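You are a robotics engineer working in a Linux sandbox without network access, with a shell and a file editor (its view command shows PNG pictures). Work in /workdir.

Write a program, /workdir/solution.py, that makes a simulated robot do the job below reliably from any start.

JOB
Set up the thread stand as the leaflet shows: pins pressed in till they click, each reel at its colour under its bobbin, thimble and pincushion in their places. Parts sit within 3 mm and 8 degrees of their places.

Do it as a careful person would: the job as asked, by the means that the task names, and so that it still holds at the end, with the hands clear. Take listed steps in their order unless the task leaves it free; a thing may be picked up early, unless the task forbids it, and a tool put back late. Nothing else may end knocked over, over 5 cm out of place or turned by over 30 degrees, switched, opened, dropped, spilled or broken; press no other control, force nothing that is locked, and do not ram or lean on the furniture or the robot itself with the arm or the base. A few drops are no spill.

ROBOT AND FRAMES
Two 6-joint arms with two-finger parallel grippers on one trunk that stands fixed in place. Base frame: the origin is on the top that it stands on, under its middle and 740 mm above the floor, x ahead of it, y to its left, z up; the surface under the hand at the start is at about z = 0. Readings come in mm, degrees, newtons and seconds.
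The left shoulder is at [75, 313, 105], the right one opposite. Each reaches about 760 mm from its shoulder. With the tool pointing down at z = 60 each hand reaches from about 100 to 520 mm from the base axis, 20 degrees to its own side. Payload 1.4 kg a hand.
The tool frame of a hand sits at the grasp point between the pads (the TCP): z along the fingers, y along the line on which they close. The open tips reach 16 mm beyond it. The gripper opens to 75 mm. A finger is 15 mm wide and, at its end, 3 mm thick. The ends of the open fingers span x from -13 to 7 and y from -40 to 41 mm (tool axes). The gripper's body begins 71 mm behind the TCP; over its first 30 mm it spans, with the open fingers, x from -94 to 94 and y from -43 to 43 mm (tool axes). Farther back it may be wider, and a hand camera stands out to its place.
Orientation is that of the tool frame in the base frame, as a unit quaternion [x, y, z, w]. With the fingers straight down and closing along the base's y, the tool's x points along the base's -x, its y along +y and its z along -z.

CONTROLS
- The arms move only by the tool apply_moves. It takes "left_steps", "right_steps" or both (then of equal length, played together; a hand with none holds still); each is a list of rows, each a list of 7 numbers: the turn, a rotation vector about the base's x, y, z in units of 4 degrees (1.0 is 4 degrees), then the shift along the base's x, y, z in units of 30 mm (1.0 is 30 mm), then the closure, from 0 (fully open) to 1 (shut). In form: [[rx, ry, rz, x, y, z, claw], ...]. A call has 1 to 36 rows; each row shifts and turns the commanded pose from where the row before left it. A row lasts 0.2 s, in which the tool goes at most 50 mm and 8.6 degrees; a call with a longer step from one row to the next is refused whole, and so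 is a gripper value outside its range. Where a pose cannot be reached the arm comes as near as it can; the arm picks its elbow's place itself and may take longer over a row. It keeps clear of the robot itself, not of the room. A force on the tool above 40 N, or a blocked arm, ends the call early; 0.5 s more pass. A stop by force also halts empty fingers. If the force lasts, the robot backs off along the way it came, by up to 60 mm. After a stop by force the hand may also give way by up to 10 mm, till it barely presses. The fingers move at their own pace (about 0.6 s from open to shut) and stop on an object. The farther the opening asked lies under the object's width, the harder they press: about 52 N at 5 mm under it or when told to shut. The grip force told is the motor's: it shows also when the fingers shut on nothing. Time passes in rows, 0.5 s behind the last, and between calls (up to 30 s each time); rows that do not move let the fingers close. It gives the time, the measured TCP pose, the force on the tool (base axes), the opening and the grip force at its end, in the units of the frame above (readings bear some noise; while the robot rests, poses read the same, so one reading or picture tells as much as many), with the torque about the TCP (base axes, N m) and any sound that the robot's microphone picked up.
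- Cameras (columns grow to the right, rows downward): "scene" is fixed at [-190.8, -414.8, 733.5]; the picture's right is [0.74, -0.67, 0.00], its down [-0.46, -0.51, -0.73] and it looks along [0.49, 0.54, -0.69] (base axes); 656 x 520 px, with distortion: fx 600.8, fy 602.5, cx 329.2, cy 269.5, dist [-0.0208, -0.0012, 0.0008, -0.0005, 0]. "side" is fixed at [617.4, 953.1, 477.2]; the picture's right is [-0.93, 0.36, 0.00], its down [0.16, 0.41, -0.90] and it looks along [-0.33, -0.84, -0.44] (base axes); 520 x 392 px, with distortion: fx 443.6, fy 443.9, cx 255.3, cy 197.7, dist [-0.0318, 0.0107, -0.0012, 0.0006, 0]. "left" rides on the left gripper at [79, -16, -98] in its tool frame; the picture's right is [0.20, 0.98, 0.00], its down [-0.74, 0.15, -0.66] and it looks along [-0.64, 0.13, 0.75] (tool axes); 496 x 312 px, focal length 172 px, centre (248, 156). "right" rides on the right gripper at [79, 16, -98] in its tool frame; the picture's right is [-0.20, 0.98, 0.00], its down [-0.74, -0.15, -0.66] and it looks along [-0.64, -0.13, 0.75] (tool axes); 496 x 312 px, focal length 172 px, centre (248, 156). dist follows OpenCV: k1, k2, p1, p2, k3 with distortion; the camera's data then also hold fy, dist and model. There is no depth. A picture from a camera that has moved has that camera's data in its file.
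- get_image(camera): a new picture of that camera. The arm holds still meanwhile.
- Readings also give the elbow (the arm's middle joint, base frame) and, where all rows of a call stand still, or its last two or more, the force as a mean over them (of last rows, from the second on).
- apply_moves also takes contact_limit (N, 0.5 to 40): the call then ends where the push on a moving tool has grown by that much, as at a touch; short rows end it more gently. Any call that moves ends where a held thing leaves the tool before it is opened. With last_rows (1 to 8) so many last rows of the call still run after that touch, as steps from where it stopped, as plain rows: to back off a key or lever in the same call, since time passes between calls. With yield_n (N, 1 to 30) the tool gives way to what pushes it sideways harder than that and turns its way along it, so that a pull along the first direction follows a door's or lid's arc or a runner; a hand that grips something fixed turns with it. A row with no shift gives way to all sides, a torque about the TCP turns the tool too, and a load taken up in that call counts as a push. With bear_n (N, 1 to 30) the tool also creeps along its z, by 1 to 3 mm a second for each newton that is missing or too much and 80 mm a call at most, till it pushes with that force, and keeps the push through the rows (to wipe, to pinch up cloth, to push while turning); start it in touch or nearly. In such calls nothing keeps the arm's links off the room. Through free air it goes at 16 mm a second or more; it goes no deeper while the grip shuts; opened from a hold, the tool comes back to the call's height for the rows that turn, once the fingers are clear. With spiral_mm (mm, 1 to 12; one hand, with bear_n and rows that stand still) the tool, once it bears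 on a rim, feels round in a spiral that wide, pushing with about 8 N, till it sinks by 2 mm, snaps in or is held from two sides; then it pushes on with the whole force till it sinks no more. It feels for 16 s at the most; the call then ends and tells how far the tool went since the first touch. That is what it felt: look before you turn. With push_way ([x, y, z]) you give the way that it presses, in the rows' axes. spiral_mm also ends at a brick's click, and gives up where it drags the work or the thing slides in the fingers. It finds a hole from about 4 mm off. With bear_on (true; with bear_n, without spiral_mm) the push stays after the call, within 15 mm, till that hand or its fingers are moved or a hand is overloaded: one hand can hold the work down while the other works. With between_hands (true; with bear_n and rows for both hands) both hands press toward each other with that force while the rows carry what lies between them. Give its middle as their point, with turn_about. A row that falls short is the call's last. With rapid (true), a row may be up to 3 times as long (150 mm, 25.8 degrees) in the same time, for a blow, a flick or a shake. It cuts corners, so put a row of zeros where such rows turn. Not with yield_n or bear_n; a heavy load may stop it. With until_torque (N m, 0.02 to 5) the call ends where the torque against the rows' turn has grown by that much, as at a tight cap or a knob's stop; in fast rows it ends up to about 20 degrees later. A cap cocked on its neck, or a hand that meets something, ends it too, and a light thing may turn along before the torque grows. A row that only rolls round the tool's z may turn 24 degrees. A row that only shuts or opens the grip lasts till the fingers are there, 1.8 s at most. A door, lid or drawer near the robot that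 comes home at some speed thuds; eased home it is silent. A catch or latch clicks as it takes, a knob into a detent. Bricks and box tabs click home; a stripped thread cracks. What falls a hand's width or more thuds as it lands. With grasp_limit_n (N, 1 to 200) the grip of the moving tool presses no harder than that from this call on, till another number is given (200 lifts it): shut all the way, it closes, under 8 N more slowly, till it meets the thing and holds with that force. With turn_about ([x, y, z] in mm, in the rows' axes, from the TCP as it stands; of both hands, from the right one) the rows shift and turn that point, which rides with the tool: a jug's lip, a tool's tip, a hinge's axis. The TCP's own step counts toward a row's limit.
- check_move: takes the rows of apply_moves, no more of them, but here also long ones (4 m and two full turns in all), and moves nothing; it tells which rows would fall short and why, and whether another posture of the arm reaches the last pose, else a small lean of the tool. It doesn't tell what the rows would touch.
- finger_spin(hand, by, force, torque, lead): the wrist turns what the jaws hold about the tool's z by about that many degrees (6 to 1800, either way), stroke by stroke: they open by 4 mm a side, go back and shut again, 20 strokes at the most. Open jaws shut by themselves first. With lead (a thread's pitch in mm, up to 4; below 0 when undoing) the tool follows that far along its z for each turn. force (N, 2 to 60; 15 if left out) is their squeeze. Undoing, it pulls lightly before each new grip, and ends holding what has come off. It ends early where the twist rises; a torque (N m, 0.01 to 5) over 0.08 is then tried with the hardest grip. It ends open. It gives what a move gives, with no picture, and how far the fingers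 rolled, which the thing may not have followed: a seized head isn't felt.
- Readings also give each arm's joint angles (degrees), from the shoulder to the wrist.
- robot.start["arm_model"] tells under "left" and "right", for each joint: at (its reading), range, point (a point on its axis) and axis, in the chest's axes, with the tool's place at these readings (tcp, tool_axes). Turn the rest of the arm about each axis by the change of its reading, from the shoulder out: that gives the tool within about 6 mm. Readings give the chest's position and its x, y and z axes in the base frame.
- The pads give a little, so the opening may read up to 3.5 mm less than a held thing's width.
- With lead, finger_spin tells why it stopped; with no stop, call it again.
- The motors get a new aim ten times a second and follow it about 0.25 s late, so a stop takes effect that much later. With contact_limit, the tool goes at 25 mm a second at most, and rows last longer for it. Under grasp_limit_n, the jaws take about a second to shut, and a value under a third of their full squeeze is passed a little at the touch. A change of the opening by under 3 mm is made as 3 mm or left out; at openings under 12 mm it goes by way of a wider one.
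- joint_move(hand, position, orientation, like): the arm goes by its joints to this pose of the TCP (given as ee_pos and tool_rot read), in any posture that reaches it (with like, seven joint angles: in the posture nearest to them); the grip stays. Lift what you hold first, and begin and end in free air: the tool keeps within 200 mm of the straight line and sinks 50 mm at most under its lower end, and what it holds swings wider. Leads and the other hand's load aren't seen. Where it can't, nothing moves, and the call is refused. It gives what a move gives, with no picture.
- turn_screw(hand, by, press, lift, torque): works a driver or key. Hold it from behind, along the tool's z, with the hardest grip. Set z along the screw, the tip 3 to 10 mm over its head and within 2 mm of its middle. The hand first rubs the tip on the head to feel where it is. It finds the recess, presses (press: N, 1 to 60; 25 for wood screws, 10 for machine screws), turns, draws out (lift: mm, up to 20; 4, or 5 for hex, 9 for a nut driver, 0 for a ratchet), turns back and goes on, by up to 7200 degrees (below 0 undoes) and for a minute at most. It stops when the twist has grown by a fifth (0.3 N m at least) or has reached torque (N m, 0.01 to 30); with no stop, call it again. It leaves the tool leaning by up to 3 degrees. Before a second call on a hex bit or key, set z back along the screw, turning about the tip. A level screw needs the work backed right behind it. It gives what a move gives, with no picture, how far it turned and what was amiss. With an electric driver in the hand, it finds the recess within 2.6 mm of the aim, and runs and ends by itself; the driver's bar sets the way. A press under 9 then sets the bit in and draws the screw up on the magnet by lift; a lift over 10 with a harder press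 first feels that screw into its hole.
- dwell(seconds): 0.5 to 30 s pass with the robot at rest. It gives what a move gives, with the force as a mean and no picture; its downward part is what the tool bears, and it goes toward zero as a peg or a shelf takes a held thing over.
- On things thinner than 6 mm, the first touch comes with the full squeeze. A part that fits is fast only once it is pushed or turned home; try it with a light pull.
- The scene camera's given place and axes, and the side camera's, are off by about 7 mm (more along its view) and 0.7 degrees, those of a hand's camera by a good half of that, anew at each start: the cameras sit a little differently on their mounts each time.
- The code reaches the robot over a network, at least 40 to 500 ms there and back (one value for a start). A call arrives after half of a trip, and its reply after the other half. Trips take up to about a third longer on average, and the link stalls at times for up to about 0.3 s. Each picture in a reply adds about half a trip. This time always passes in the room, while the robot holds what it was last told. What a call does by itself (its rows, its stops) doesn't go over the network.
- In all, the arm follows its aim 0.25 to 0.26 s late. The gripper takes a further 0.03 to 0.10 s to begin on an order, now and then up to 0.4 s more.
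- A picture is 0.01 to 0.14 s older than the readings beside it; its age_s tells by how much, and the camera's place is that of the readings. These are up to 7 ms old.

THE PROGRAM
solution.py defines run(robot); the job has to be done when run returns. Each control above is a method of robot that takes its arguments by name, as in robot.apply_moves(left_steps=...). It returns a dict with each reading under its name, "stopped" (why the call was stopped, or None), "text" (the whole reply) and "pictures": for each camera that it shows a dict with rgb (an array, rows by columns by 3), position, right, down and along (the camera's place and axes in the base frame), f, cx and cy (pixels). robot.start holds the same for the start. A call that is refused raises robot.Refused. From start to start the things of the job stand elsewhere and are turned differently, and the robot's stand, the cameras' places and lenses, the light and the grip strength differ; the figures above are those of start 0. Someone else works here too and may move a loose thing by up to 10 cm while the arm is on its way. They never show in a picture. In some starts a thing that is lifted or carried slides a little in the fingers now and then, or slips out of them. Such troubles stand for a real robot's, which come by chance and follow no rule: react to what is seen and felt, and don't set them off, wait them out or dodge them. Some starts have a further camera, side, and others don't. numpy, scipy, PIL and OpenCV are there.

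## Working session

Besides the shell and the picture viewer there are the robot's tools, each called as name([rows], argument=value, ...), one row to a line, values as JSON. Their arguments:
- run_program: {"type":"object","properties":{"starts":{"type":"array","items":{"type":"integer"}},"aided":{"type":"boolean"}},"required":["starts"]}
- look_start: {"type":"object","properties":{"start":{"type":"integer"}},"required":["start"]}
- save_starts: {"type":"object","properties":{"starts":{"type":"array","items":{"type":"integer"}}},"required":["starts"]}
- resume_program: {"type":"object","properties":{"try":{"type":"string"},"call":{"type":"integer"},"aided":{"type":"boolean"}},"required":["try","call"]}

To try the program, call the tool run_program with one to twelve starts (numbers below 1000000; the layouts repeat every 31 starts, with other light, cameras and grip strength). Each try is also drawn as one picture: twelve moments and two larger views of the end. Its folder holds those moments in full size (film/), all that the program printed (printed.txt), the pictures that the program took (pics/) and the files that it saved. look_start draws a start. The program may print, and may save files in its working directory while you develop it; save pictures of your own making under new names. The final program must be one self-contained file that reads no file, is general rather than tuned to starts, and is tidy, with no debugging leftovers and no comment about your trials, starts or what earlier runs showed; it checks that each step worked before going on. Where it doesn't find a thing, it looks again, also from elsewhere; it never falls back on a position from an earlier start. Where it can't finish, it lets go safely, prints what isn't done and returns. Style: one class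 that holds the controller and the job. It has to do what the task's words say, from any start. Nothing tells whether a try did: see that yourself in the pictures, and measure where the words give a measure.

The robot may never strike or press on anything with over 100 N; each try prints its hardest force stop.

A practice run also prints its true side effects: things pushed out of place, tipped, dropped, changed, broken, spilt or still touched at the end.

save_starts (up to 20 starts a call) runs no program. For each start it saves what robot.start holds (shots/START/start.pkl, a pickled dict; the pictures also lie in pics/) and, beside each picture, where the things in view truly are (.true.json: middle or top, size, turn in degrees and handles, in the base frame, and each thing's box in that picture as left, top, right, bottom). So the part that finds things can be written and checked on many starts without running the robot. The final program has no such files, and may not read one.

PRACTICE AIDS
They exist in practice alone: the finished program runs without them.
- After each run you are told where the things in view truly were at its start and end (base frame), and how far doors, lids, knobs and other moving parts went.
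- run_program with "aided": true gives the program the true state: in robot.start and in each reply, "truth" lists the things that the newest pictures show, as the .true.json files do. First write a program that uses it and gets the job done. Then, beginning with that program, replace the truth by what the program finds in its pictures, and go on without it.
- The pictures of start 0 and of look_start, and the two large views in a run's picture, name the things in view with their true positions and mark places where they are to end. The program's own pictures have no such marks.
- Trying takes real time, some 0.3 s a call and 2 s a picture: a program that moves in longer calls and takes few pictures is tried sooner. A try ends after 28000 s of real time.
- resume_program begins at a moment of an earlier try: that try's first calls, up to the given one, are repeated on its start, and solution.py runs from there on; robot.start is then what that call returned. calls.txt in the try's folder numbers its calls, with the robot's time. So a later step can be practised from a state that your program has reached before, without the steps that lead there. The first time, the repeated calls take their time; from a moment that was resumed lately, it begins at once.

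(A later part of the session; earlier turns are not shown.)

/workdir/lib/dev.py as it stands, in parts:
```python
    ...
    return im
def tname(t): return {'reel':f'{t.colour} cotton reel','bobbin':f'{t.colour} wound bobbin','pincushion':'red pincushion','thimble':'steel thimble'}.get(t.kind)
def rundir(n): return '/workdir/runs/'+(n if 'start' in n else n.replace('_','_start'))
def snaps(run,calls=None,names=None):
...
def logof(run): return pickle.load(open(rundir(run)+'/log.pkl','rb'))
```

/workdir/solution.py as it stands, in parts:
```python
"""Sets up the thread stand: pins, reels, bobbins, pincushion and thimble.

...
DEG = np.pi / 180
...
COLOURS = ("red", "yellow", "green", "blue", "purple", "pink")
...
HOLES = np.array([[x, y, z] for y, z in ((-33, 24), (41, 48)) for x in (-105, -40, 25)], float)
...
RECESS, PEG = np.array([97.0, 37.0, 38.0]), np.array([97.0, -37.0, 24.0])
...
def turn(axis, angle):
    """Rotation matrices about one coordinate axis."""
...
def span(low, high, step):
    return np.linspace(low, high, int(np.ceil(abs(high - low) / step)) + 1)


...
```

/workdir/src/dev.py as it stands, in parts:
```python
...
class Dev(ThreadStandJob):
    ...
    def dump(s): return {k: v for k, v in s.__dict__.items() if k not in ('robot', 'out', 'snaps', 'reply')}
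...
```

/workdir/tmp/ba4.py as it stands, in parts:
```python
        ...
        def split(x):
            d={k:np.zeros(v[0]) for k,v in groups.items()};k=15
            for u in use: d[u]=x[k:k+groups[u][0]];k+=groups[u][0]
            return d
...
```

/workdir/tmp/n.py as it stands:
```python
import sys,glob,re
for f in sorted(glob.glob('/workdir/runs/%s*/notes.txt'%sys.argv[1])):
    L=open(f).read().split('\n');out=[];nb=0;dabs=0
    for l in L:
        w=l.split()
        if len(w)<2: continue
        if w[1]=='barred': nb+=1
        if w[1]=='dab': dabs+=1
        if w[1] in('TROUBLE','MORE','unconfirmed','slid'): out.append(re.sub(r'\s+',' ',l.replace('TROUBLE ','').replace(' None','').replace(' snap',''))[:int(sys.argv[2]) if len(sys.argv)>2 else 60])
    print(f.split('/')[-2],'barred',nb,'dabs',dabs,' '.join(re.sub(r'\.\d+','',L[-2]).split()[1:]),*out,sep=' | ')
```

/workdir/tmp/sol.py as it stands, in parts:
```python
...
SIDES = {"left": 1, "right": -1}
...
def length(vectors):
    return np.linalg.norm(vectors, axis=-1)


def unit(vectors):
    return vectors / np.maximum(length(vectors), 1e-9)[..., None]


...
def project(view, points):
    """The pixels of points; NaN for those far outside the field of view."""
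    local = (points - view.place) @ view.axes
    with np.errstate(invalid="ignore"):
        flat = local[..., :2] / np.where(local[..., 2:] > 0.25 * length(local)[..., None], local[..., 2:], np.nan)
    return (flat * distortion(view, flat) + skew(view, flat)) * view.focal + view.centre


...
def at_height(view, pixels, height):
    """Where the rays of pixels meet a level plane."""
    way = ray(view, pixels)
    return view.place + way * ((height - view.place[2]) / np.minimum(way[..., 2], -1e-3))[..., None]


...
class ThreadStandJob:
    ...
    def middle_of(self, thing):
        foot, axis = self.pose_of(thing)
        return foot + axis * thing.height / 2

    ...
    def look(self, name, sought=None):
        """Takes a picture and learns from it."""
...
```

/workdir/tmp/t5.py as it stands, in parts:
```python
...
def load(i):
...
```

```bash
cd /workdir && cat > tmp/h2.py <<'E'
import sys,re,glob,numpy as np
np.set_printoptions(precision=2,suppress=True,linewidth=170)
R={}
for f in sorted(glob.glob('runs/%s*/notes.txt'%sys.argv[1])):
    k=0
    for l in open(f):
        w=l.split()
        if w[1]=='plan': name='pin' if w[2]=='pin' else w[3];k=0
        if w[1]=='load' and '[' in l:
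            v=np.array(re.findall(r'-?\d+\.\d*',l[l.index('['):]),float)
            R.setdefault((name,min(k,1)),[]).append(v);k+=1
for k in sorted(R): print(k,len(R[k]),np.median(R[k],0),np.std(R[k],0))
E
python tmp/h2.py 030; cat tmp/v.py; grep -n "plan.*bobbin" -A14 runs/030_start104/notes.txt | sed -n 1,32p | cut -c1-150
```

```text
('bobbin', 0) 36 [-0.62  0.11  0.18 -0.02 -0.03 -0.04  0.82] [0.48 0.52 0.45 0.24 0.28 0.1  0.08]
('bobbin', 1) 91 [-0.66  0.12  0.21  0.04 -0.01 -0.06  0.8 ] [0.49 0.5  0.48 0.27 0.56 0.09 0.08]
('pin', 0) 38 [-0.01  0.53  0.19  0.52  0.4  -0.18  0.77] [0.33 0.92 0.35 0.75 0.38 0.25 0.12]
('pin', 1) 278 [-0.15  0.23 -0.01 -0.04  0.31 -0.16  0.64] [0.6  0.74 0.33 0.73 0.61 0.47 0.13]
('pincushion', 0) 6 [ 0.84  0.1  -0.08 -0.65 -1.75  0.08  0.73] [0.24 0.44 0.44 0.31 0.57 0.12 0.05]
('pincushion', 1) 12 [ 0.16  0.35 -0.39 -0.33 -0.07  0.01  0.73] [0.43 0.37 0.51 0.28 0.19 0.1  0.04]
('reel', 0) 37 [-0.13  0.35  0.11 -0.08  0.09 -0.02  0.89] [0.67 0.35 0.78 0.33 0.27 0.12 0.05]
('reel', 1) 76 [ 0.01  0.34  0.04 -0.18  0.09 -0.01  0.91] [0.51 0.43 0.73 0.31 0.34 0.13 0.07]
('thimble', 0) 6 [-0.53 -0.09  0.57 -0.38 -0.22  0.11  0.74] [0.71 0.66 0.37 0.44 0.89 0.07 0.06]
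('thimble', 1) 12 [-0.32 -0.12  0.1  -0.42  0.89  0.12  0.67] [0.62 0.63 0.61 0.24 0.77 0.15 0.12]
import sys;sys.path[:0]=['/workdir/lib']
from dev import *
run=sys.argv[1];calls=list(map(int,sys.argv[2].split(',')));box=tuple(map(int,sys.argv[3].split(','))) if len(sys.argv)>3 else None;sc=float(sys.argv[4]) if len(sys.argv)>4 else 1.3
ims=[]
for J,name,pic in snaps(run,calls):
    v=J.look(name);im=draw(J,v,sc if name in SIDES else sc*.6,box if name in SIDES else None,solids=False) if os.environ.get('RAW')!='1' else cv2.resize(pic['rgb'][box[1]:box[3],box[0]:box[2]] if box and name in SIDES else pic['rgb'],None,fx=sc,fy=sc,interpolation=cv2.INTER_CUBIC)
    cv2.putText(im,f'{J.n} {name}',(5,18),0,.6,(255,255,0),2);ims.append(im)
H,W=max(i.shape[0] for i in ims),max(i.shape[1] for i in ims);n=max(1,min(len(ims),int(1950//W)))
ims=[np.pad(i,((0,H-i.shape[0]),(0,W-i.shape[1]),(0,0))) for i in ims];ims+=[0*ims[0]]*(-len(ims)%n)
cv2.imwrite('tmp/a.png',np.concatenate([np.concatenate(ims[k:k+n],1) for k in range(0,len(ims),n)])[...,::-1])
178:#479 plan red bobbin 0.00 left [ 0.09 -0.15 -0.98] [0. 0. 1.] 37 [223.54  39.36   0.  ] [0. 0. 1.]
179-#482 take 15.50 0 [ 0.67  0.1  -0.56]
180-#484 take 0 0 [ 0.82  0.5  -0.64]
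181-#485 shut 19.00
182-#487 load [-0.72  0.52  0.74  0.07  0.28 -0.1 ] 0.6373454
183-#487 stance 0.00 [-0.98  0.   -0.18] [ 0.18  0.   -0.98]
184-#490 load [-0.77  0.69  0.36 -0.11  0.09 -0.09] 0.77947444
185-#492 load [-0.82  0.49  0.47 -0.06  0.45 -0.11] 0.7275457
186-#492 hover [0. 0. 0.] [ 0.53 -0.2  25.21] [ 0.57 -0.03 57.29] 8
187-#493 dab [ 0.85 -0.56 18.84] [1.6, 0.2, 2.9]
188-#498 load [-0.73  0.69  0.41  0.01  0.19 -0.14] 0.61564165
189-#498 hover [-0.8  0.4  0. ] [-0.93  0.65 24.33] [-0.39 -0.11 57.29] 8
190-#499 dab [-1.05  0.15 18.28] [0.0, -0.7, 4.3]
191-#500 down [ 1.08  0.08 17.45] [-0.1, 0.2, 10.2]
192-#503 load [-0.77  0.55  0.42  0.07  0.23 -0.13] 0.71578056
--
215:#541 plan yellow bobbin 0.37 left [ 0.16 -0.39 -0.91] [0. 0. 1.] 37 [ 306.89 -164.44    0.  ] [0. 0. 1.]
216-#546 take 15.50 0 [ 1.2  -0.17  1.99]
217-#549 take 0 0 [-0.45 -0.32 -0.76]
218-#550 shut 19.00
219-#552 load [-1.13  1.16  0.11 -0.2   0.53 -0.07] 0.7939822
220-#552 stance 0.00 [-0.89  0.12 -0.44] [ 0.43 -0.06 -0.9 ]
221-#556 load [-0.55  0.63 -0.48 -0.41  0.3  -0.01] 0.8120117
222-#558 load [-0.13  0.58 -0.95 -0.43  0.55 -0.02] 0.89050096
223-#558 hover [0. 0. 0.] [-0.04  0.79 24.42] [ 0.59 -0.17 57.29] 9
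224-#559 dab [ 0.97 -0.29 16.2 ] [2.3, 0.7, 0.5]
225-#560 down [ 0.7  -0.71 -0.63] [0.1, 0.8, 1.0]
226-#560 seated [ 0.7  -0.71 -0.63] [-0.89  0.11 -0.44] 186.55
227-#563 placed yellow bobbin True 0
228:#567 plan green bobbin 0.09 left [ 0.14 -0.11 -0.98] [0. 0. 1.] 37 [107.68 164.5    0.  ] [0. 0. 1.]
229-#572 take 15.50 0 [-0.38 -1.29  2.09]
230-#574 take 0 0 [-0.36 -0.2  -0.66]
```

```bash
cd /workdir && python tmp/v.py 030_104 484,492,549,558 190,130,310,230 4
```

```text
(no output)
```

View /workdir/tmp/a.png

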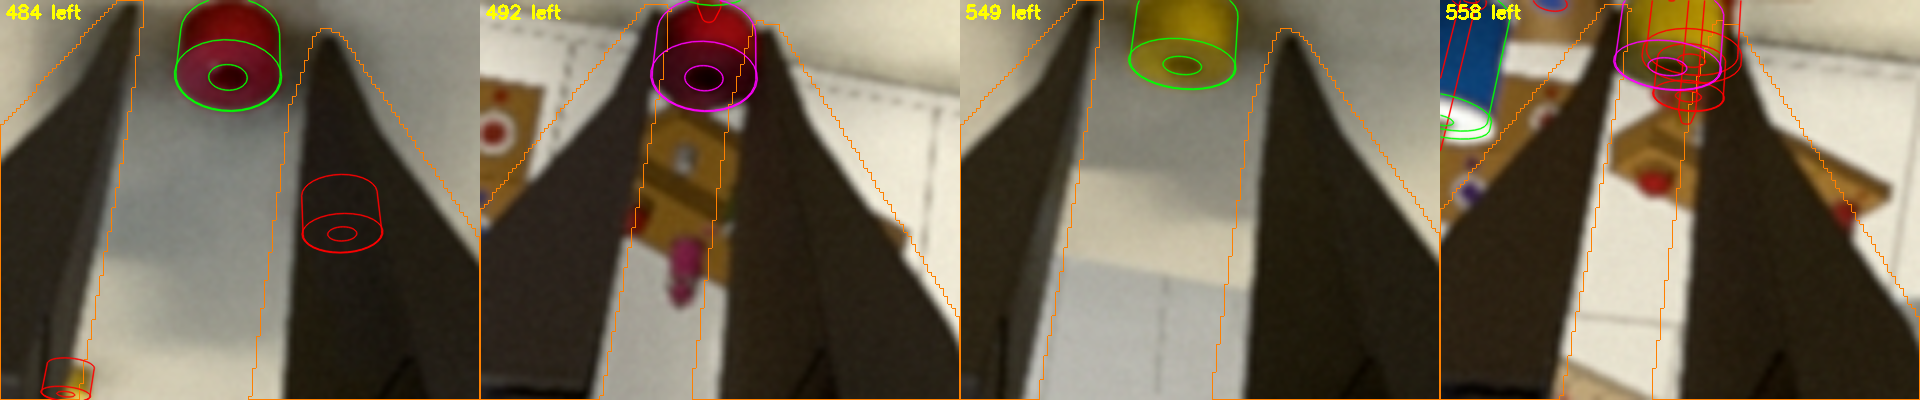

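```bash
cd /workdir && cat > tmp/h3.py <<'E'
import sys;sys.path[:0]=['/workdir/lib']
from dev import *
R=[]
for run in sys.argv[1:]:
  for k,(J,name,pic) in enumerate(snaps(run,None,SIDES)):
    if J.n<250 or k%3: continue
    S=[];o=J.sighting_of
    def so(view,thing,fit):
        S.append((thing,fit));return o(view,thing,fit)
    J.sighting_of=so;J.note=lambda *a:0
    v=J.look(name)
    for t,f in S:
        if any(t is u for u in v.seen) and t.kind in('bobbin','reel','thimble','pincushion','dot'):
            m=J.middle_of(t)-v.place;s=f.foot+f.axis*t.height/2-v.place
            R.append((t.kind,t.done,t.colour,length(m),length(s)/length(m),np.degrees(np.arcsin(-m[2]/length(m))),len(v.seen)))
pickle.dump(R,open('tmp/h3_%s.pkl'%sys.argv[1],'wb'))
E
(python tmp/h3.py 030_104 030_107 030_98 & python tmp/h3.py 030_101 030_106 030_108; wait) 2>&1 | tail -3; python - <<'E'
import pickle,numpy as np
R=pickle.load(open('/workdir/tmp/h3_030_104.pkl','rb'))+pickle.load(open('/workdir/tmp/h3_030_101.pkl','rb'))
for k in('bobbin','reel','thimble','pincushion','dot'):
  for d in (0,1):
    o=[]
    for a,b in((0,150),(150,200),(200,300)):
        x=np.array([r[4] for r in R if r[0]==k and r[1]==d and a<r[3]<b])
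        if len(x): o.append('%d-%d n%d %.3f±%.3f'%(a,b,len(x),np.median(x),x.std()))
    print(k,d,*o,sep=' | ')
for c in ("red", "yellow", "green", "blue", "purple", "pink"):
    print(c,*['%s %.3f'%(k,np.median([r[4] for r in R if r[0]==k and r[2]==c and r[3]<200])) for k in('bobbin','reel','dot')])
E
```

```text
bobbin | 0 | 0-150 n28 0.998±0.016 | 150-200 n29 1.008±0.015 | 200-300 n70 1.022±0.017
bobbin | 1 | 0-150 n27 1.002±0.010 | 150-200 n59 1.011±0.019 | 200-300 n80 1.022±0.026
reel | 0 | 0-150 n23 0.998±0.009 | 150-200 n38 1.002±0.009 | 200-300 n126 1.005±0.009
reel | 1 | 0-150 n20 0.988±0.012 | 150-200 n127 0.994±0.008 | 200-300 n213 0.997±0.015
thimble | 0 | 0-150 n6 1.036±0.029 | 150-200 n7 1.026±0.016 | 200-300 n44 1.014±0.029
thimble | 1 | 150-200 n4 1.032±0.012 | 200-300 n4 1.028±0.026
pincushion | 0 | 0-150 n6 0.996±0.006 | 150-200 n10 0.997±0.007 | 200-300 n6 1.007±0.014
pincushion | 1 | 150-200 n1 1.019±0.000 | 200-300 n1 1.084±0.000
dot | 0 | 0-150 n23 0.978±0.026 | 150-200 n134 0.990±0.036 | 200-300 n440 0.996±0.041
dot | 1
red bobbin 1.013 reel 0.994 dot 0.975
yellow bobbin 1.000 reel 0.991 dot 0.964
green bobbin 1.007 reel 0.997 dot 1.040
blue bobbin 1.003 reel 0.996 dot 1.002
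purple bobbin 1.005 reel 0.999 dot 0.998
pink bobbin 1.006 reel 0.997 dot 0.968
```

```bash
cd /workdir && grep -n "plan green bobbin" -A60 runs/030_start98/notes.txt | grep -v load | cut -c1-110 | head -44; tail -4 runs/030_start98/notes.txt; grep get_image runs/030_start98/calls.txt | tail -5
```

```text
886:#1886 plan green bobbin 2.82 right [-0.43  0.56 -0.71] [0. 0. 1.] 37 [133.35 243.97  -0.  ] [0. 0. 1.]
887-#1892 take 15.50 0 [-1.39  2.7   2.49]
888-#1895 take 15.50 0 [-1.58  0.39 -1.68]
889-#1897 take 0 0 [ 0.12  0.38 -0.76]
890-#1898 shut 19.80
892-#1900 stance 0.00 [-0.43 -0.57 -0.7 ] [ 0.43  0.55 -0.71]
895-#1910 hover [0. 0. 0.] [ 1.54  1.24 25.86] [ 0.76 -0.14 57.29] 9
897-#1915 hover [0. 0. 0.] [-0.95  2.35 25.05] [-0.41  0.71 57.29] 9
899-#1919 hover [0. 0. 0.] [ 0.19 -0.7  26.66] [-0.09  0.01 57.3 ] 8
900-#1920 dab [ 0.85  1.64 21.93] [0.9, 0.9, 0.7]
902-#1924 hover [-0.4 -0.4  0. ] [-1.15 -0.45 26.44] [-0.23 -0.08 57.3 ] 8
903-#1925 dab [ 0.74  2.02 21.78] [0.1, 0.0, 2.4]
905-#1930 hover [-0.4 -0.8  0. ] [-0.05 -1.05 25.05] [ 0.78 -0.5  57.29] 9
906-#1931 dab [ 2.75  0.82 21.32] [0.1, 0.7, 2.6]
908-#1934 hover [-0.4 -0.8  0. ] [-0.51  0.58 24.84] [-0.34 -0.05 57.29] 9
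910-#1938 hover [-0.4 -0.8  0. ] [-1.14 -0.18 25.13] [-0.24 -0.26 57.29] 9
911-#1939 dab [ 0.07  0.47 21.17] [-0.8, -0.2, 0.6]
913-#1942 hover [-0.4 -1.2  0. ] [-0.3  -0.63 25.78] [ 0.87  0.44 57.29] 9
914-#1943 dab [ 0.72 -0.34 21.33] [1.1, 0.2, 1.7]
916-#1949 hover [-1.6 -0.8  0. ] [-1.28 -1.3  26.34] [-0.3   0.32 57.29] 9
917-#1950 dab [-0.58  0.72 21.41] [-0.5, -0.5, 1.9]
919-#1958 hover [-1.2 -2.   0. ] [-2.17 -1.77 25.99] [-0.12  0.45 57.29] 9
920-#1959 dab [-2.36 -3.21 16.81] [0.3, 0.9, 1.0]
921-#1960 down [-3.05 -3.87  1.31] [0.4, 0.1, -0.3]
922-#1960 seated [-3.05 -3.87  1.31] [-0.44 -0.57 -0.69] 316.70
923-#1963 placed green bobbin True 0
924-#1970 plan blue bobbin 0.00 left [ 0.02 -0.17 -0.98] [0. 0. 1.] 37 [128.46 -39.15   0.  ] [0. 0. 1.]
925-#1978 take 15.50 0 [-0.99 -0.46  0.55]
926-#1981 take 0 0 [-1.26 -0.18  0.92]
927-#1982 shut 19.10
929-#1984 stance 0.00 [-0.95  0.26 -0.16] [ 0.16 -0.04 -0.99]
932-#1991 hover [0. 0. 0.] [ 0.76  0.31 26.62] [-0.93  0.45 57.29] 15
933-#1992 dab [ 1.04  0.43 14.42] [-0.3, 0.3, 0.8]
934-#1993 down [ 0.91  0.84 -0.38] [-0.1, -0.4, 1.4]
935-#1993 seated [ 0.91  0.84 -0.38] [-0.95  0.25 -0.17] 316.80
936-#1996 placed blue bobbin True 0
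937-#1999 plan purple bobbin 0.00 left [ 0.09 -0.15 -0.98] [0. 0. 1.] 37 [172.33 113.44   0.  ] [0. 0. 1.]
938-#2003 take 15.50 0 [-1.44  0.04  0.96]
939-#2005 take 0 0 [-1.25 -0.29  0.26]
940-#2006 shut 19.60
942-#2008 stance 0.00 [-0.91  0.38 -0.17] [ 0.16 -0.06 -0.99]
945-#2013 hover [0. 0. 0.] [-0.22  0.45 26.03] [ 0.05  0.42 57.29] 13
946-#2014 dab [-0.36  0.79 20.01] [0.8, 0.3, 6.4]
#2105 down [2.23 0.28 2.43] [-1.0, 0.1, -0.8]
#2105 seated [2.23 0.28 2.43] [-0.91  0.37 -0.18] 316.77
#2108 placed the pincushion True 0
#2118 real 2203.43 cpu 388.28 MB 254
2098 3060.7 s get_image
2103 3065.6 s get_image
2108 3071.7 s get_image
2111 3078.6 s get_image
2115 3088.1 s get_image
```

```bash
cd /workdir && python - <<'E'
import sys;sys.path[:0]=['/workdir/lib']
from dev import *
import solution
log,d=logof('030_98')
for l in log:
    if l[1]=='get_image' and (1900<=l[0]<=1963 or l[0]>2108):
        print(l[0],[(t['centre'],t['tilt']) for t in l[3]['truth'] if 'green' in t['name']])
E
python tmp/v.py 030_98 1910,1958,1963,2111,2115 150,60,350,220 3
```

```text
1900 [([359.0, 87.0, 48.0], 1), ([134.0, 243.0, 46.0], 1)]
1904 [([359.0, 87.0, 48.0], 1), ([360.0, 89.0, 118.0], 1)]
1910 [([359.0, 87.0, 48.0], 1), ([357.0, 85.0, 99.0], 2)]
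1915 [([359.0, 87.0, 48.0], 1), ([355.0, 85.0, 99.0], 2)]
1919 [([359.0, 87.0, 48.0], 1), ([356.0, 82.0, 100.0], 1)]
1924 [([359.0, 88.0, 48.0], 1), ([355.0, 83.0, 100.0], 1)]
1930 [([359.0, 88.0, 48.0], 2), ([356.0, 82.0, 99.0], 2)]
1934 [([360.0, 88.0, 48.0], 4), ([355.0, 84.0, 99.0], 2)]
1938 [([360.0, 88.0, 48.0], 4), ([354.0, 83.0, 99.0], 2)]
1942 [([360.0, 88.0, 48.0], 4), ([355.0, 82.0, 100.0], 2)]
1949 [([360.0, 88.0, 48.0], 3), ([354.0, 81.0, 100.0], 1)]
1958 [([360.0, 88.0, 48.0], 4), ([354.0, 81.0, 100.0], 1)]
1963 [([360.0, 88.0, 48.0], 4), ([353.0, 79.0, 75.0], 3)]
2111 [([360.0, 88.0, 48.0], 3), ([353.0, 79.0, 75.0], 3)]
2115 [([360.0, 88.0, 48.0], 3), ([353.0, 79.0, 75.0], 3)]
```

View /workdir/tmp/a.png

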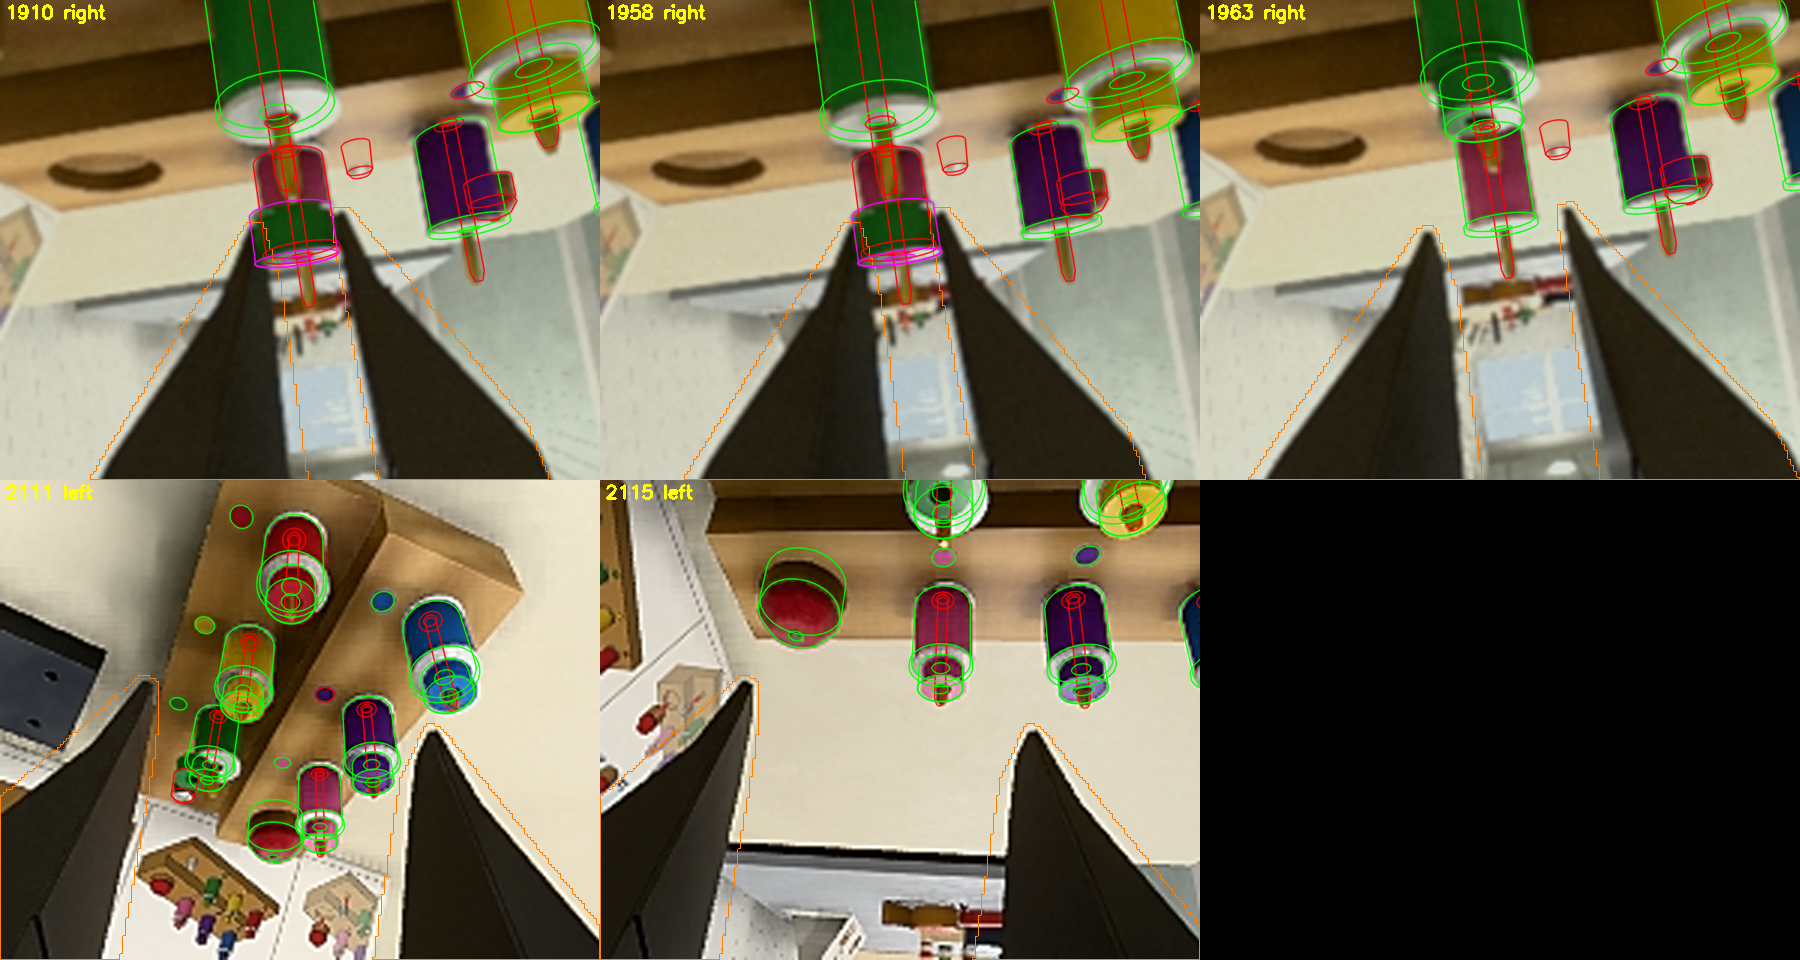

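```bash
cd /workdir && cat > tmp/h4.py <<'E'
import sys;sys.path[:0]=['/workdir/lib']
from dev import *
R=[]
for run in sys.argv[1:]:
  calls={int(l.split()[0][1:]) for l in open(rundir(run)+'/notes.txt') if ' placed ' in l and ' pin ' not in l}
  last=max(calls);calls|=set(range(last,last+100))
  for k,(J,name,pic) in enumerate(snaps(run,calls,SIDES)):
    S=[];o=J.sighting_of
    def so(view,thing,fit):
        S.append((thing,fit));return o(view,thing,fit)
    J.sighting_of=so;J.note=lambda *a:0
    v=J.look(name)
    for t,f in S:
        if any(t is u for u in v.seen) and t.done and t.kind!='pin':
            m=J.middle_of(t);s=f.foot+f.axis*t.height/2;d=m-v.place
            lat=length(np.cross(unit(d),s-m));lev=length(at_height(v,project(v,s),m[2])-m)
            R.append((run,J.n,t.name,t.kind,length(d),np.degrees(np.arcsin(-d[2]/length(d))),lat,lev,f.worth,f.support,J.n>last))
pickle.dump(R,open('tmp/h4_%s.pkl'%sys.argv[1],'wb'))
E
(python tmp/h4.py 030_104 030_107 030_98 & python tmp/h4.py 030_101 030_106 030_108; wait) 2>&1 | tail -3; python - <<'E'
import pickle,numpy as np
R=pickle.load(open('/workdir/tmp/h4_030_104.pkl','rb'))+pickle.load(open('/workdir/tmp/h4_030_101.pkl','rb'))
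for k in('bobbin','reel','thimble','pincushion'):
    o=[]
    for a,b in((0,25),(25,40),(40,90)):
        x=np.array([r[7] for r in R if r[3]==k and a<r[5]<b and r[4]<330])
        if len(x): o.append('%d-%d n%d med %.1f p95 %.1f max %.1f'%(a,b,len(x),np.median(x),np.percentile(x,95),x.max()))
    print(k,*o,sep=' | ')
for r in R:
    if r[0]=='030_98' and r[2]=='green bobbin' or r[7]>4 and r[5]>25: print(*r[:3],*['%.1f'%a for a in r[4:]])
E
```

```text
bobbin | 0-25 n9 med 3.0 p95 13.5 max 20.3 | 25-40 n31 med 1.8 p95 6.2 max 8.8 | 40-90 n145 med 1.5 p95 3.5 max 8.8
reel | 0-25 n5 med 6.8 p95 9.2 max 9.4 | 25-40 n43 med 2.7 p95 4.6 max 5.8 | 40-90 n302 med 1.6 p95 3.7 max 4.8
thimble | 25-40 n1 med 1.9 p95 1.9 max 1.9 | 40-90 n14 med 1.0 p95 2.4 max 2.8
pincushion | 40-90 n10 med 1.5 p95 2.6 max 2.9
030_104 590 yellow reel 230.9 42.6 3.2 4.8 0.4 0.9 0.0
030_107 324 red reel 202.7 61.7 4.3 4.8 0.8 0.9 0.0
030_107 487 green reel 256.4 37.3 2.8 4.6 0.8 0.9 0.0
030_107 647 red reel 248.4 39.2 3.1 5.0 0.4 0.9 0.0
030_98 1963 green reel 159.1 34.1 3.2 5.8 0.5 0.8 0.0
030_98 1963 green bobbin 145.6 25.3 1.9 4.0 0.6 0.7 0.0
030_98 1996 green bobbin 264.5 36.3 8.5 8.4 0.8 0.9 0.0
030_98 2022 green bobbin 222.0 45.7 8.6 8.8 0.7 1.0 0.0
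030_98 2053 green bobbin 183.3 59.2 8.6 8.7 0.8 1.0 0.0
030_98 2111 green bobbin 315.7 38.9 9.0 8.8 0.9 1.0 1.0
030_98 2115 green bobbin 211.7 53.2 7.1 8.3 0.8 0.9 1.0
030_101 726 yellow reel 276.3 53.1 3.5 4.5 0.5 1.0 1.0
030_101 726 yellow bobbin 255.2 49.4 3.5 4.6 0.9 0.9 1.0
030_101 726 purple bobbin 220.3 50.4 3.3 4.1 0.9 1.0 1.0
030_101 726 the pincushion 348.2 37.3 2.6 4.2 0.4 0.6 1.0
030_108 654 green reel 311.6 45.8 3.3 4.5 0.5 1.0 1.0
030_108 654 yellow bobbin 256.4 50.0 3.2 4.0 0.8 0.9 1.0
```

```bash
cd /workdir && cat > tmp/h5.py <<'E'
import sys,re,glob,pickle
sys.path[:0]=['/workdir/lib']
from dev import *
import solution
for f in sorted(glob.glob('runs/%s*/log.pkl'%sys.argv[1])):
    run=f.split('/')[1]
    log,d=logof(run);last={}
    for l in log:
        if l[1]=='get_image':
            for t in l[3].get('truth') or []: last[t['name']]=t
    st=last['thread stand'];P=[];Q=[]
    for c,h in zip(COLOURS,HOLES): P.append(h[:2]);Q.append(last[c+' cotton reel']['centre'][:2])
    best=min(((sum(length(np.array(q)-st['centre'][:2]-turn(2,y*DEG)[:2,:2]@p)**2 for p,q in zip(P,Q)),y) for y in st['yaw']+span(-.5,.5,.1)))
    R=turn(2,best[1]*DEG);o=[]
    for n,p in [(c+' cotton reel',h) for c,h in zip(COLOURS,HOLES)]+[(c+' wound bobbin',h) for c,h in zip(COLOURS,HOLES)]+[('steel thimble',PEG),('red pincushion',RECESS)]:
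        o.append('%.1f/%d'%(length((np.array(last[n]['centre'])-st['centre']-R@p)[:2]),last[n]['tilt']))
    print(run,'R',*o[:6],'B',*o[6:12],'T',o[12],'C',o[13])
E
python tmp/h5.py 030
```

```text
030_start101 R 0.6/1 0.6/0 1.5/1 0.9/1 0.5/0 1.7/1 B 1.6/1 0.8/0 1.5/1 2.7/1 0.5/0 1.7/1 T 0.7/0 C 0.7/0
030_start104 R 0.8/1 1.7/0 1.4/1 0.9/1 0.4/1 0.5/1 B 0.8/1 1.2/0 1.4/1 1.3/1 1.0/1 1.9/1 T 1.3/0 C 0.8/0
030_start106 R 1.6/1 1.5/1 1.1/0 0.8/0 1.6/0 0.6/1 B 1.6/1 1.5/1 0.5/0 0.4/0 0.7/0 1.6/1 T 3.0/0 C 0.0/0
030_start107 R 0.9/0 0.4/1 1.1/0 1.4/1 1.1/1 0.5/1 B 0.3/0 1.1/1 0.5/0 1.4/1 1.1/1 1.2/1 T 0.2/0 C 1.0/0
030_start108 R 1.7/0 1.0/1 1.7/0 1.3/1 2.3/1 2.3/1 B 0.7/0 1.8/1 0.7/0 0.9/1 2.3/1 2.1/1 T 0.8/0 C 2.4/0
030_start98 R 1.2/1 0.4/1 2.2/3 2.0/1 0.3/1 1.3/1 B 0.2/1 1.7/1 9.5/3 1.3/1 1.6/1 1.8/1 T 0.9/0 C 1.1/0
```

```bash
cd /workdir && python tmp/n.py 030_start98 70; grep -n "TROUBLE" -B3 -A48 runs/030_start98/notes.txt | cut -d- -f2- | cut -c1-125 | head -75
```

```text
030_start98 | barred | 1 | dabs | 102 | real 2203 cpu 388 MB 254 | #221 the left arm has met something stopped in row 9 (left hand): the  | #468 it does not go in  | #681 it does not go in  | #897 it does not go in  | #1122 it does not go in  | #1349 it does not go in  | #1574 it does not go in  | #1698 it is not where it was seen | #1702 it is not where it was seen | #1808 slid [19.73 0.04 29.64] [-0.65 -0.01 -0.76] [21.39 -0.13 30.95] 
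#217 shut 4.20
#219 load [-0.31 -0.97 -0.41 -0.65  0.65  0.21] 0.875
#219 stance 0.00 [-0.95  0.25 -0.18] [ 0.17 -0.06 -0.98]
71:#221 TROUBLE the left arm has met something stopped in row 9 (left hand): the held thing left the tool; the commanded pose
#227 plan pin 5 0.00 left [ 0.09 -0.15 -0.98] [0. 0. 1.] 21 [254.17 -29.16   8.  ] [0. 0. 1.]
#231 take 39 0 [0.15 0.56 0.33]
#234 take 0 0 [ 0.92  0.46 -0.54]
#235 shut 4.00
#237 load [-0.   -0.98  0.09 -0.78  0.57  0.24] 0.9148936
#237 stance 0.00 [-0.95  0.25 -0.19] [ 0.18 -0.06 -0.98]
#240 load [-0.29  0.27 -0.16 -0.08  0.46 -0.02] 0.7914404
#243 load [-0.11  0.18 -0.23 -0.09  0.72 -0.01] 0.72862345
#243 hover [0. 0. 0.] [-0.1   0.11 17.66] [ 0.26  0.15 57.29] 10
#244 dab [-0.32  0.02 10.79] [2.2, 0.7, 3.2]
#245 press 16 [-1.38  0.91  3.65] [1.0, -0.9, 10.6] 
#246 press 22 [-1.62  0.53 -1.22] [0.4, 0.2, 20.7] snap
#247 seated [-0.35  0.39  0.99] [-0.95  0.26 -0.17] 316.85
#250 placed pin 5 True 0
#253 plan pin 6 0.00 left [ 0.11 -0.14 -0.98] [0. 0. 1.] 21 [294.38   0.54   8.  ] [0. 0. 1.]
#257 take 39 0 [ 0.06  0.29 -0.68]
#259 take 0 0 [ 0.   -0.37 -0.97]
#260 shut 4.20
#262 load [-0.2  -1.11 -0.3  -0.99  0.98  0.32] 0.7916667
#262 stance 0.00 [-0.91  0.37 -0.2 ] [ 0.18 -0.09 -0.98]
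#265 load [-0.   -1.09  0.45 -0.87  0.37  0.28] 0.8125
#269 load [-0.37 -1.01 -0.14 -0.77  0.93  0.25] 0.7916667
#269 hover [0. 0. 0.] [-1.    0.24 18.27] [ 0.68 -0.17 57.29] 8
#271 load [-0.35 -1.   -0.13 -0.71  0.91  0.21] 0.8958333
#271 hover [0. 0. 0.] [-0.35 -0.04 18.32] [-0.15  0.09 57.3 ] 8
#272 dab [-0.72  0.1  10.13] [0.6, -0.8, 2.9]
#273 press 16 [-1.87  0.76  2.62] [1.3, 0.3, 11.6] 
#274 press 22 [-2.38  1.09 -2.82] [-1.1, -0.3, 20.2] snap
#275 seated [-1.27  0.11  0.07] [-0.91  0.38 -0.18] 316.83
#278 placed pin 6 True 0
#282 plan pin 4 6.23 left [ 0.28 -0.65 -0.71] [0. 0. 1.] 21 [257.42  14.48   3.  ] [-0.4   0.92  0.  ]
#289 take 39 0 [-0.15 -1.39  1.24]
#291 take 0 0 [-0.25 -1.98  0.81]
#293 take 0 0 [-0.19 -1.14 -0.57]
#294 shut 3.70
#296 load [ 0.03  0.22  0.31 -0.35 -0.08 -0.25] 0.9285714
#296 stance 1.30 [-0.19 -0.69  0.7 ] [-0.17 -0.68 -0.71]
#301 load [ 0.39  0.24 -0.34 -0.17 -0.02 -0.11] 1.0
#308 load [ 0.25  0.28 -0.22 -0.27 -0.11 -0.03] 1.0
#308 hover [0. 0. 0.] [ 0.56  0.21 18.88] [-0.56 -0.52 57.29] 9
#309 dab [ 0.33 -1.96 12.95] [-2.5, -1.3, 1.5]
#310 press 16 [1.49 0.26 8.34] [0.2, -0.5, 15.2] 
#311 press 22 [0.84 0.13 6.32] [0.9, -1.5, 22.9] 
#312 press 28 [-1.98 -1.11  3.04] [-0.7, -2.7, 28.1] 
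#318 load [ 0.69  0.06 -0.14 -0.1  -1.59 -0.06] 1.0
#318 hover [0.  0.4 0. ] [ 3.45  5.2  19.76] [-2.05 -4.35 57.09] 8
#322 load [ 0.19 -0.1   0.06 -0.48 -0.68 -0.56] 0.8333333
#322 hover [0.  0.4 0. ] [-0.73 -1.15 19.44] [ 1.41  2.53 57.22] 8
-
#464 press 16 [ -3.35  15.3  -23.24] [1.3, -0.6, 9.6] 
#465 press 22 [ -3.16  16.48 -26.73] [0.8, 0.0, 23.4] 
#466 press 28 [ -3.92  16.7  -28.88] [-0.9, -0.6, 27.9] 
198:#468 TROUBLE it does not go in None 
#469 stance 5.62 [ 0.09 -0.69  0.72] [ 0.1  -0.71 -0.69]
#472 load [-0.48 -0.21  0.08  0.29 -1.1   0.18] 0.4554263
#476 load [-0.51 -0.02  0.08 -0.21  0.23 -0.25] 0.62599033
#476 hover [0. 0. 0.] [-0.91 -3.31 20.12] [ 0.54  3.88 57.16] 7
#477 dab [ 0.6  -1.81  5.82] [0.5, 0.0, 0.1]
#478 press 16 [-11.06  11.49 -24.7 ] [2.2, 0.7, 10.9] 
#479 press 22 [-12.49  13.17 -28.89] [-1.4, 1.2, 22.8] 
#480 press 28 [-15.25  13.6  -34.16] [-0.4, -0.3, 27.8] 
#487 load [ 0.08  0.6   0.11 -0.87  0.07 -0.56] 0.6623947
#487 hover [0.  0.4 0. ] [-2.23  0.24 19.29] [ 1.35 -0.06 57.28] 8
#490 load [ 0.71  0.54  0.14 -0.01 -0.46  0.38] 0.51149225
#490 hover [0.  0.4 0. ] [ 1.74  1.66 17.34] [-1.95 -1.91 57.23] 8
#492 load [-0.33 -0.07  0.1  -0.42  1.06 -0.54] 0.5405253
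#492 hover [0.  0.4 0. ] [-1.05 -2.77 19.09] [ 1.08  4.67 57.09] 8
#493 dab [1.29 0.18 9.5 ] [0.6, 0.7, 0.4]
#494 press 16 [-12.82  18.09 -25.44] [1.5, -0.2, 11.2] 
#495 press 22 [-15.23  19.78 -29.85] [0.8, -0.7, 20.8] 
#496 press 28 [-17.39  20.75 -34.82] [0.3, -0.2, 26.1] 
```

```bash
cd /workdir && awk '{n=substr($1,2)+0} n>=323 && n<=400' runs/030_start98/notes.txt | cut -c1-100 | sed 's/  */ /g' | head -42; awk '{n=substr($1,2)+0} n>=1574 && n<=1700' runs/030_start98/notes.txt | grep -v "load\|hover" | cut -c1-120 | sed 's/  */ /g' | head -14;  python tmp/v.py 030_98 296,308,318,322,476,487 130,20,370,200 2.6
```

```text
#327 load [ 0.3 -0.12 -0.02 -0.41 -0.78 -0.51] 0.8333333
#327 hover [0. 0.4 0. ] [ 0.65 0.83 18.94] [-0.42 0.04 57.29] 9
#328 dab [-0.24 -0.28 11.28] [-0.6, 0.7, 2.8]
#329 press 16 [0.3 0.81 6.34] [0.3, -0.2, 14.9] 
#330 press 22 [-2.72 -8.99 -0.35] [-0.3, -6.0, 18.1] 
#331 press 28 [ -6.43 -11.59 -26.91] [-2.3, -7.0, 19.1] 
#337 load [-0.91 -0.37 -0.13 0.36 0.91 0.11] 0.72727275
#337 hover [0.4 0.8 0. ] [ 3.98 -1.75 21.16] [-1.51 5.87 56.97] 9
#338 dab [-2.04 -0.36 4.59] [1.2, 0.0, -0.4]
#339 press 16 [ -3.07 16.47 -26.42] [0.2, 0.9, 10.3] 
#340 press 22 [ -2.86 17.92 -29.57] [0.2, -0.7, 22.4] 
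#341 press 28 [ -3.57 19.04 -32.44] [-1.3, 0.2, 27.6] 
#351 load [ 0.42 0.53 0.21 -0.06 0.63 0.29] 0.5078347
#351 hover [0.8 0.8 0. ] [ 1.29 1.75 21.44] [-0.39 -0.83 57.29] 10
#352 dab [-0.39 0.56 9.08] [-0.1, 0.5, -0.1]
#353 press 16 [ -1.51 20.61 -28.19] [1.4, -0.5, 8.9] 
#354 press 22 [ -1.4 21.51 -31.91] [0.9, 0.4, 23.1] 
#355 press 28 [ -2.52 22.13 -34.18] [-0.6, -0.9, 27.5] 
#364 load [ 0.34 0.32 -0.05 0.71 -0.14 0.85] 0.7000196
#364 hover [1.2 0.4 0. ] [ 5.57 3.56 20.1 ] [-3.22 -1.89 57.17] 10
#365 dab [ 1.82 -0.06 9.2 ] [-0.8, -0.4, -0.3]
#366 press 16 [ 2.85 20.43 -28.3 ] [-1.4, -0.7, 8.3] 
#367 press 22 [ 3.83 21.87 -31.94] [-1.0, -1.6, 22.5] 
#368 press 28 [ 2.1 22.26 -34.45] [-0.4, -1.6, 27.6] 
#378 load [-0.68 -0.36 -0.29 0.88 -0.22 0.49] 0.60425174
#378 hover [0.4 1.6 0. ] [ 3.54 4.23 19.24] [ 0.06 -0.08 57.3 ] 9
#384 load [ 0.08 0.27 -0.03 0.71 0.19 0.86] 0.5197748
#384 hover [0.4 1.6 0. ] [ 0.06 -0.52 19.06] [ 0.22 1.33 57.28] 9
#391 load [-0.74 -0.1 0. 0.69 -0.46 0.64] 0.5808397
#391 hover [0.4 1.6 0. ] [ 2.22 5.26 17.69] [-0.16 -2.1 57.26] 10
#392 dab [-0.11 2.57 7.83] [1.8, -0.6, 0.8]
#393 press 16 [ -0.86 20.88 -25.68] [1.5, -0.8, 10.2] 
#394 press 22 [ -0.49 22.2 -28.96] [-0.9, -1.7, 20.9] 
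#395 press 28 [ 0.18 23.31 -30.87] [-2.0, -0.7, 27.9] 
#400 load [ 0.78 0.43 0.29 -0.24 -0.51 0.04] 0.4989702
#400 hover [1.2 1.2 0. ] [-0.13 1.27 20.75] [ 1.39 -0.68 57.27] 8
#1574 TROUBLE it does not go in None 
#1575 stance 0.01 [-0.69 -0.09 -0.71] [ 0.71 0.09 -0.7 ]
#1575 stance 0.01 [-0.65 -0.27 -0.71] [ 0.66 0.27 -0.7 ]
#1575 stance 0.12 [-0.5 0.49 -0.71] [ 0.5 -0.51 -0.7 ]
#1575 stance 0.54 [-0.61 0.35 -0.71] [ 0.62 -0.36 -0.7 ]
#1575 stance 0.00 [-0.69 -0.09 -0.71] [ 0.71 0.09 -0.7 ]
#1575 stance 0.86 [-0.49 -0.5 -0.71] [ 0.51 0.5 -0.7 ]
#1575 stance 0.70 [-0.5 0.49 -0.71] [ 0.5 -0.51 -0.7 ]
#1575 stance 0.90 [-0.56 0.42 -0.71] [ 0.56 -0.44 -0.7 ]
#1575 stance 2.12 [-0.35 -0.61 -0.71] [ 0.36 0.62 -0.7 ]
#1584 placed pin 4 False 1
#1588 plan pin 4 4.62 left [ 0.28 0.5 -0.82] [0. 0. 1.] 21 [231.79 321.53 3. ] [-0.48 -0.88 0. ]
#1591 plan pin 4 6.45 left [ 0.21 0.37 -0.91] [0. 0. 1.] 21 [250.94 356.83 3. ] [-0.49 -0.87 0. ]
#1594 take 39 0 [ 0.69 -0.52 1.29]
```

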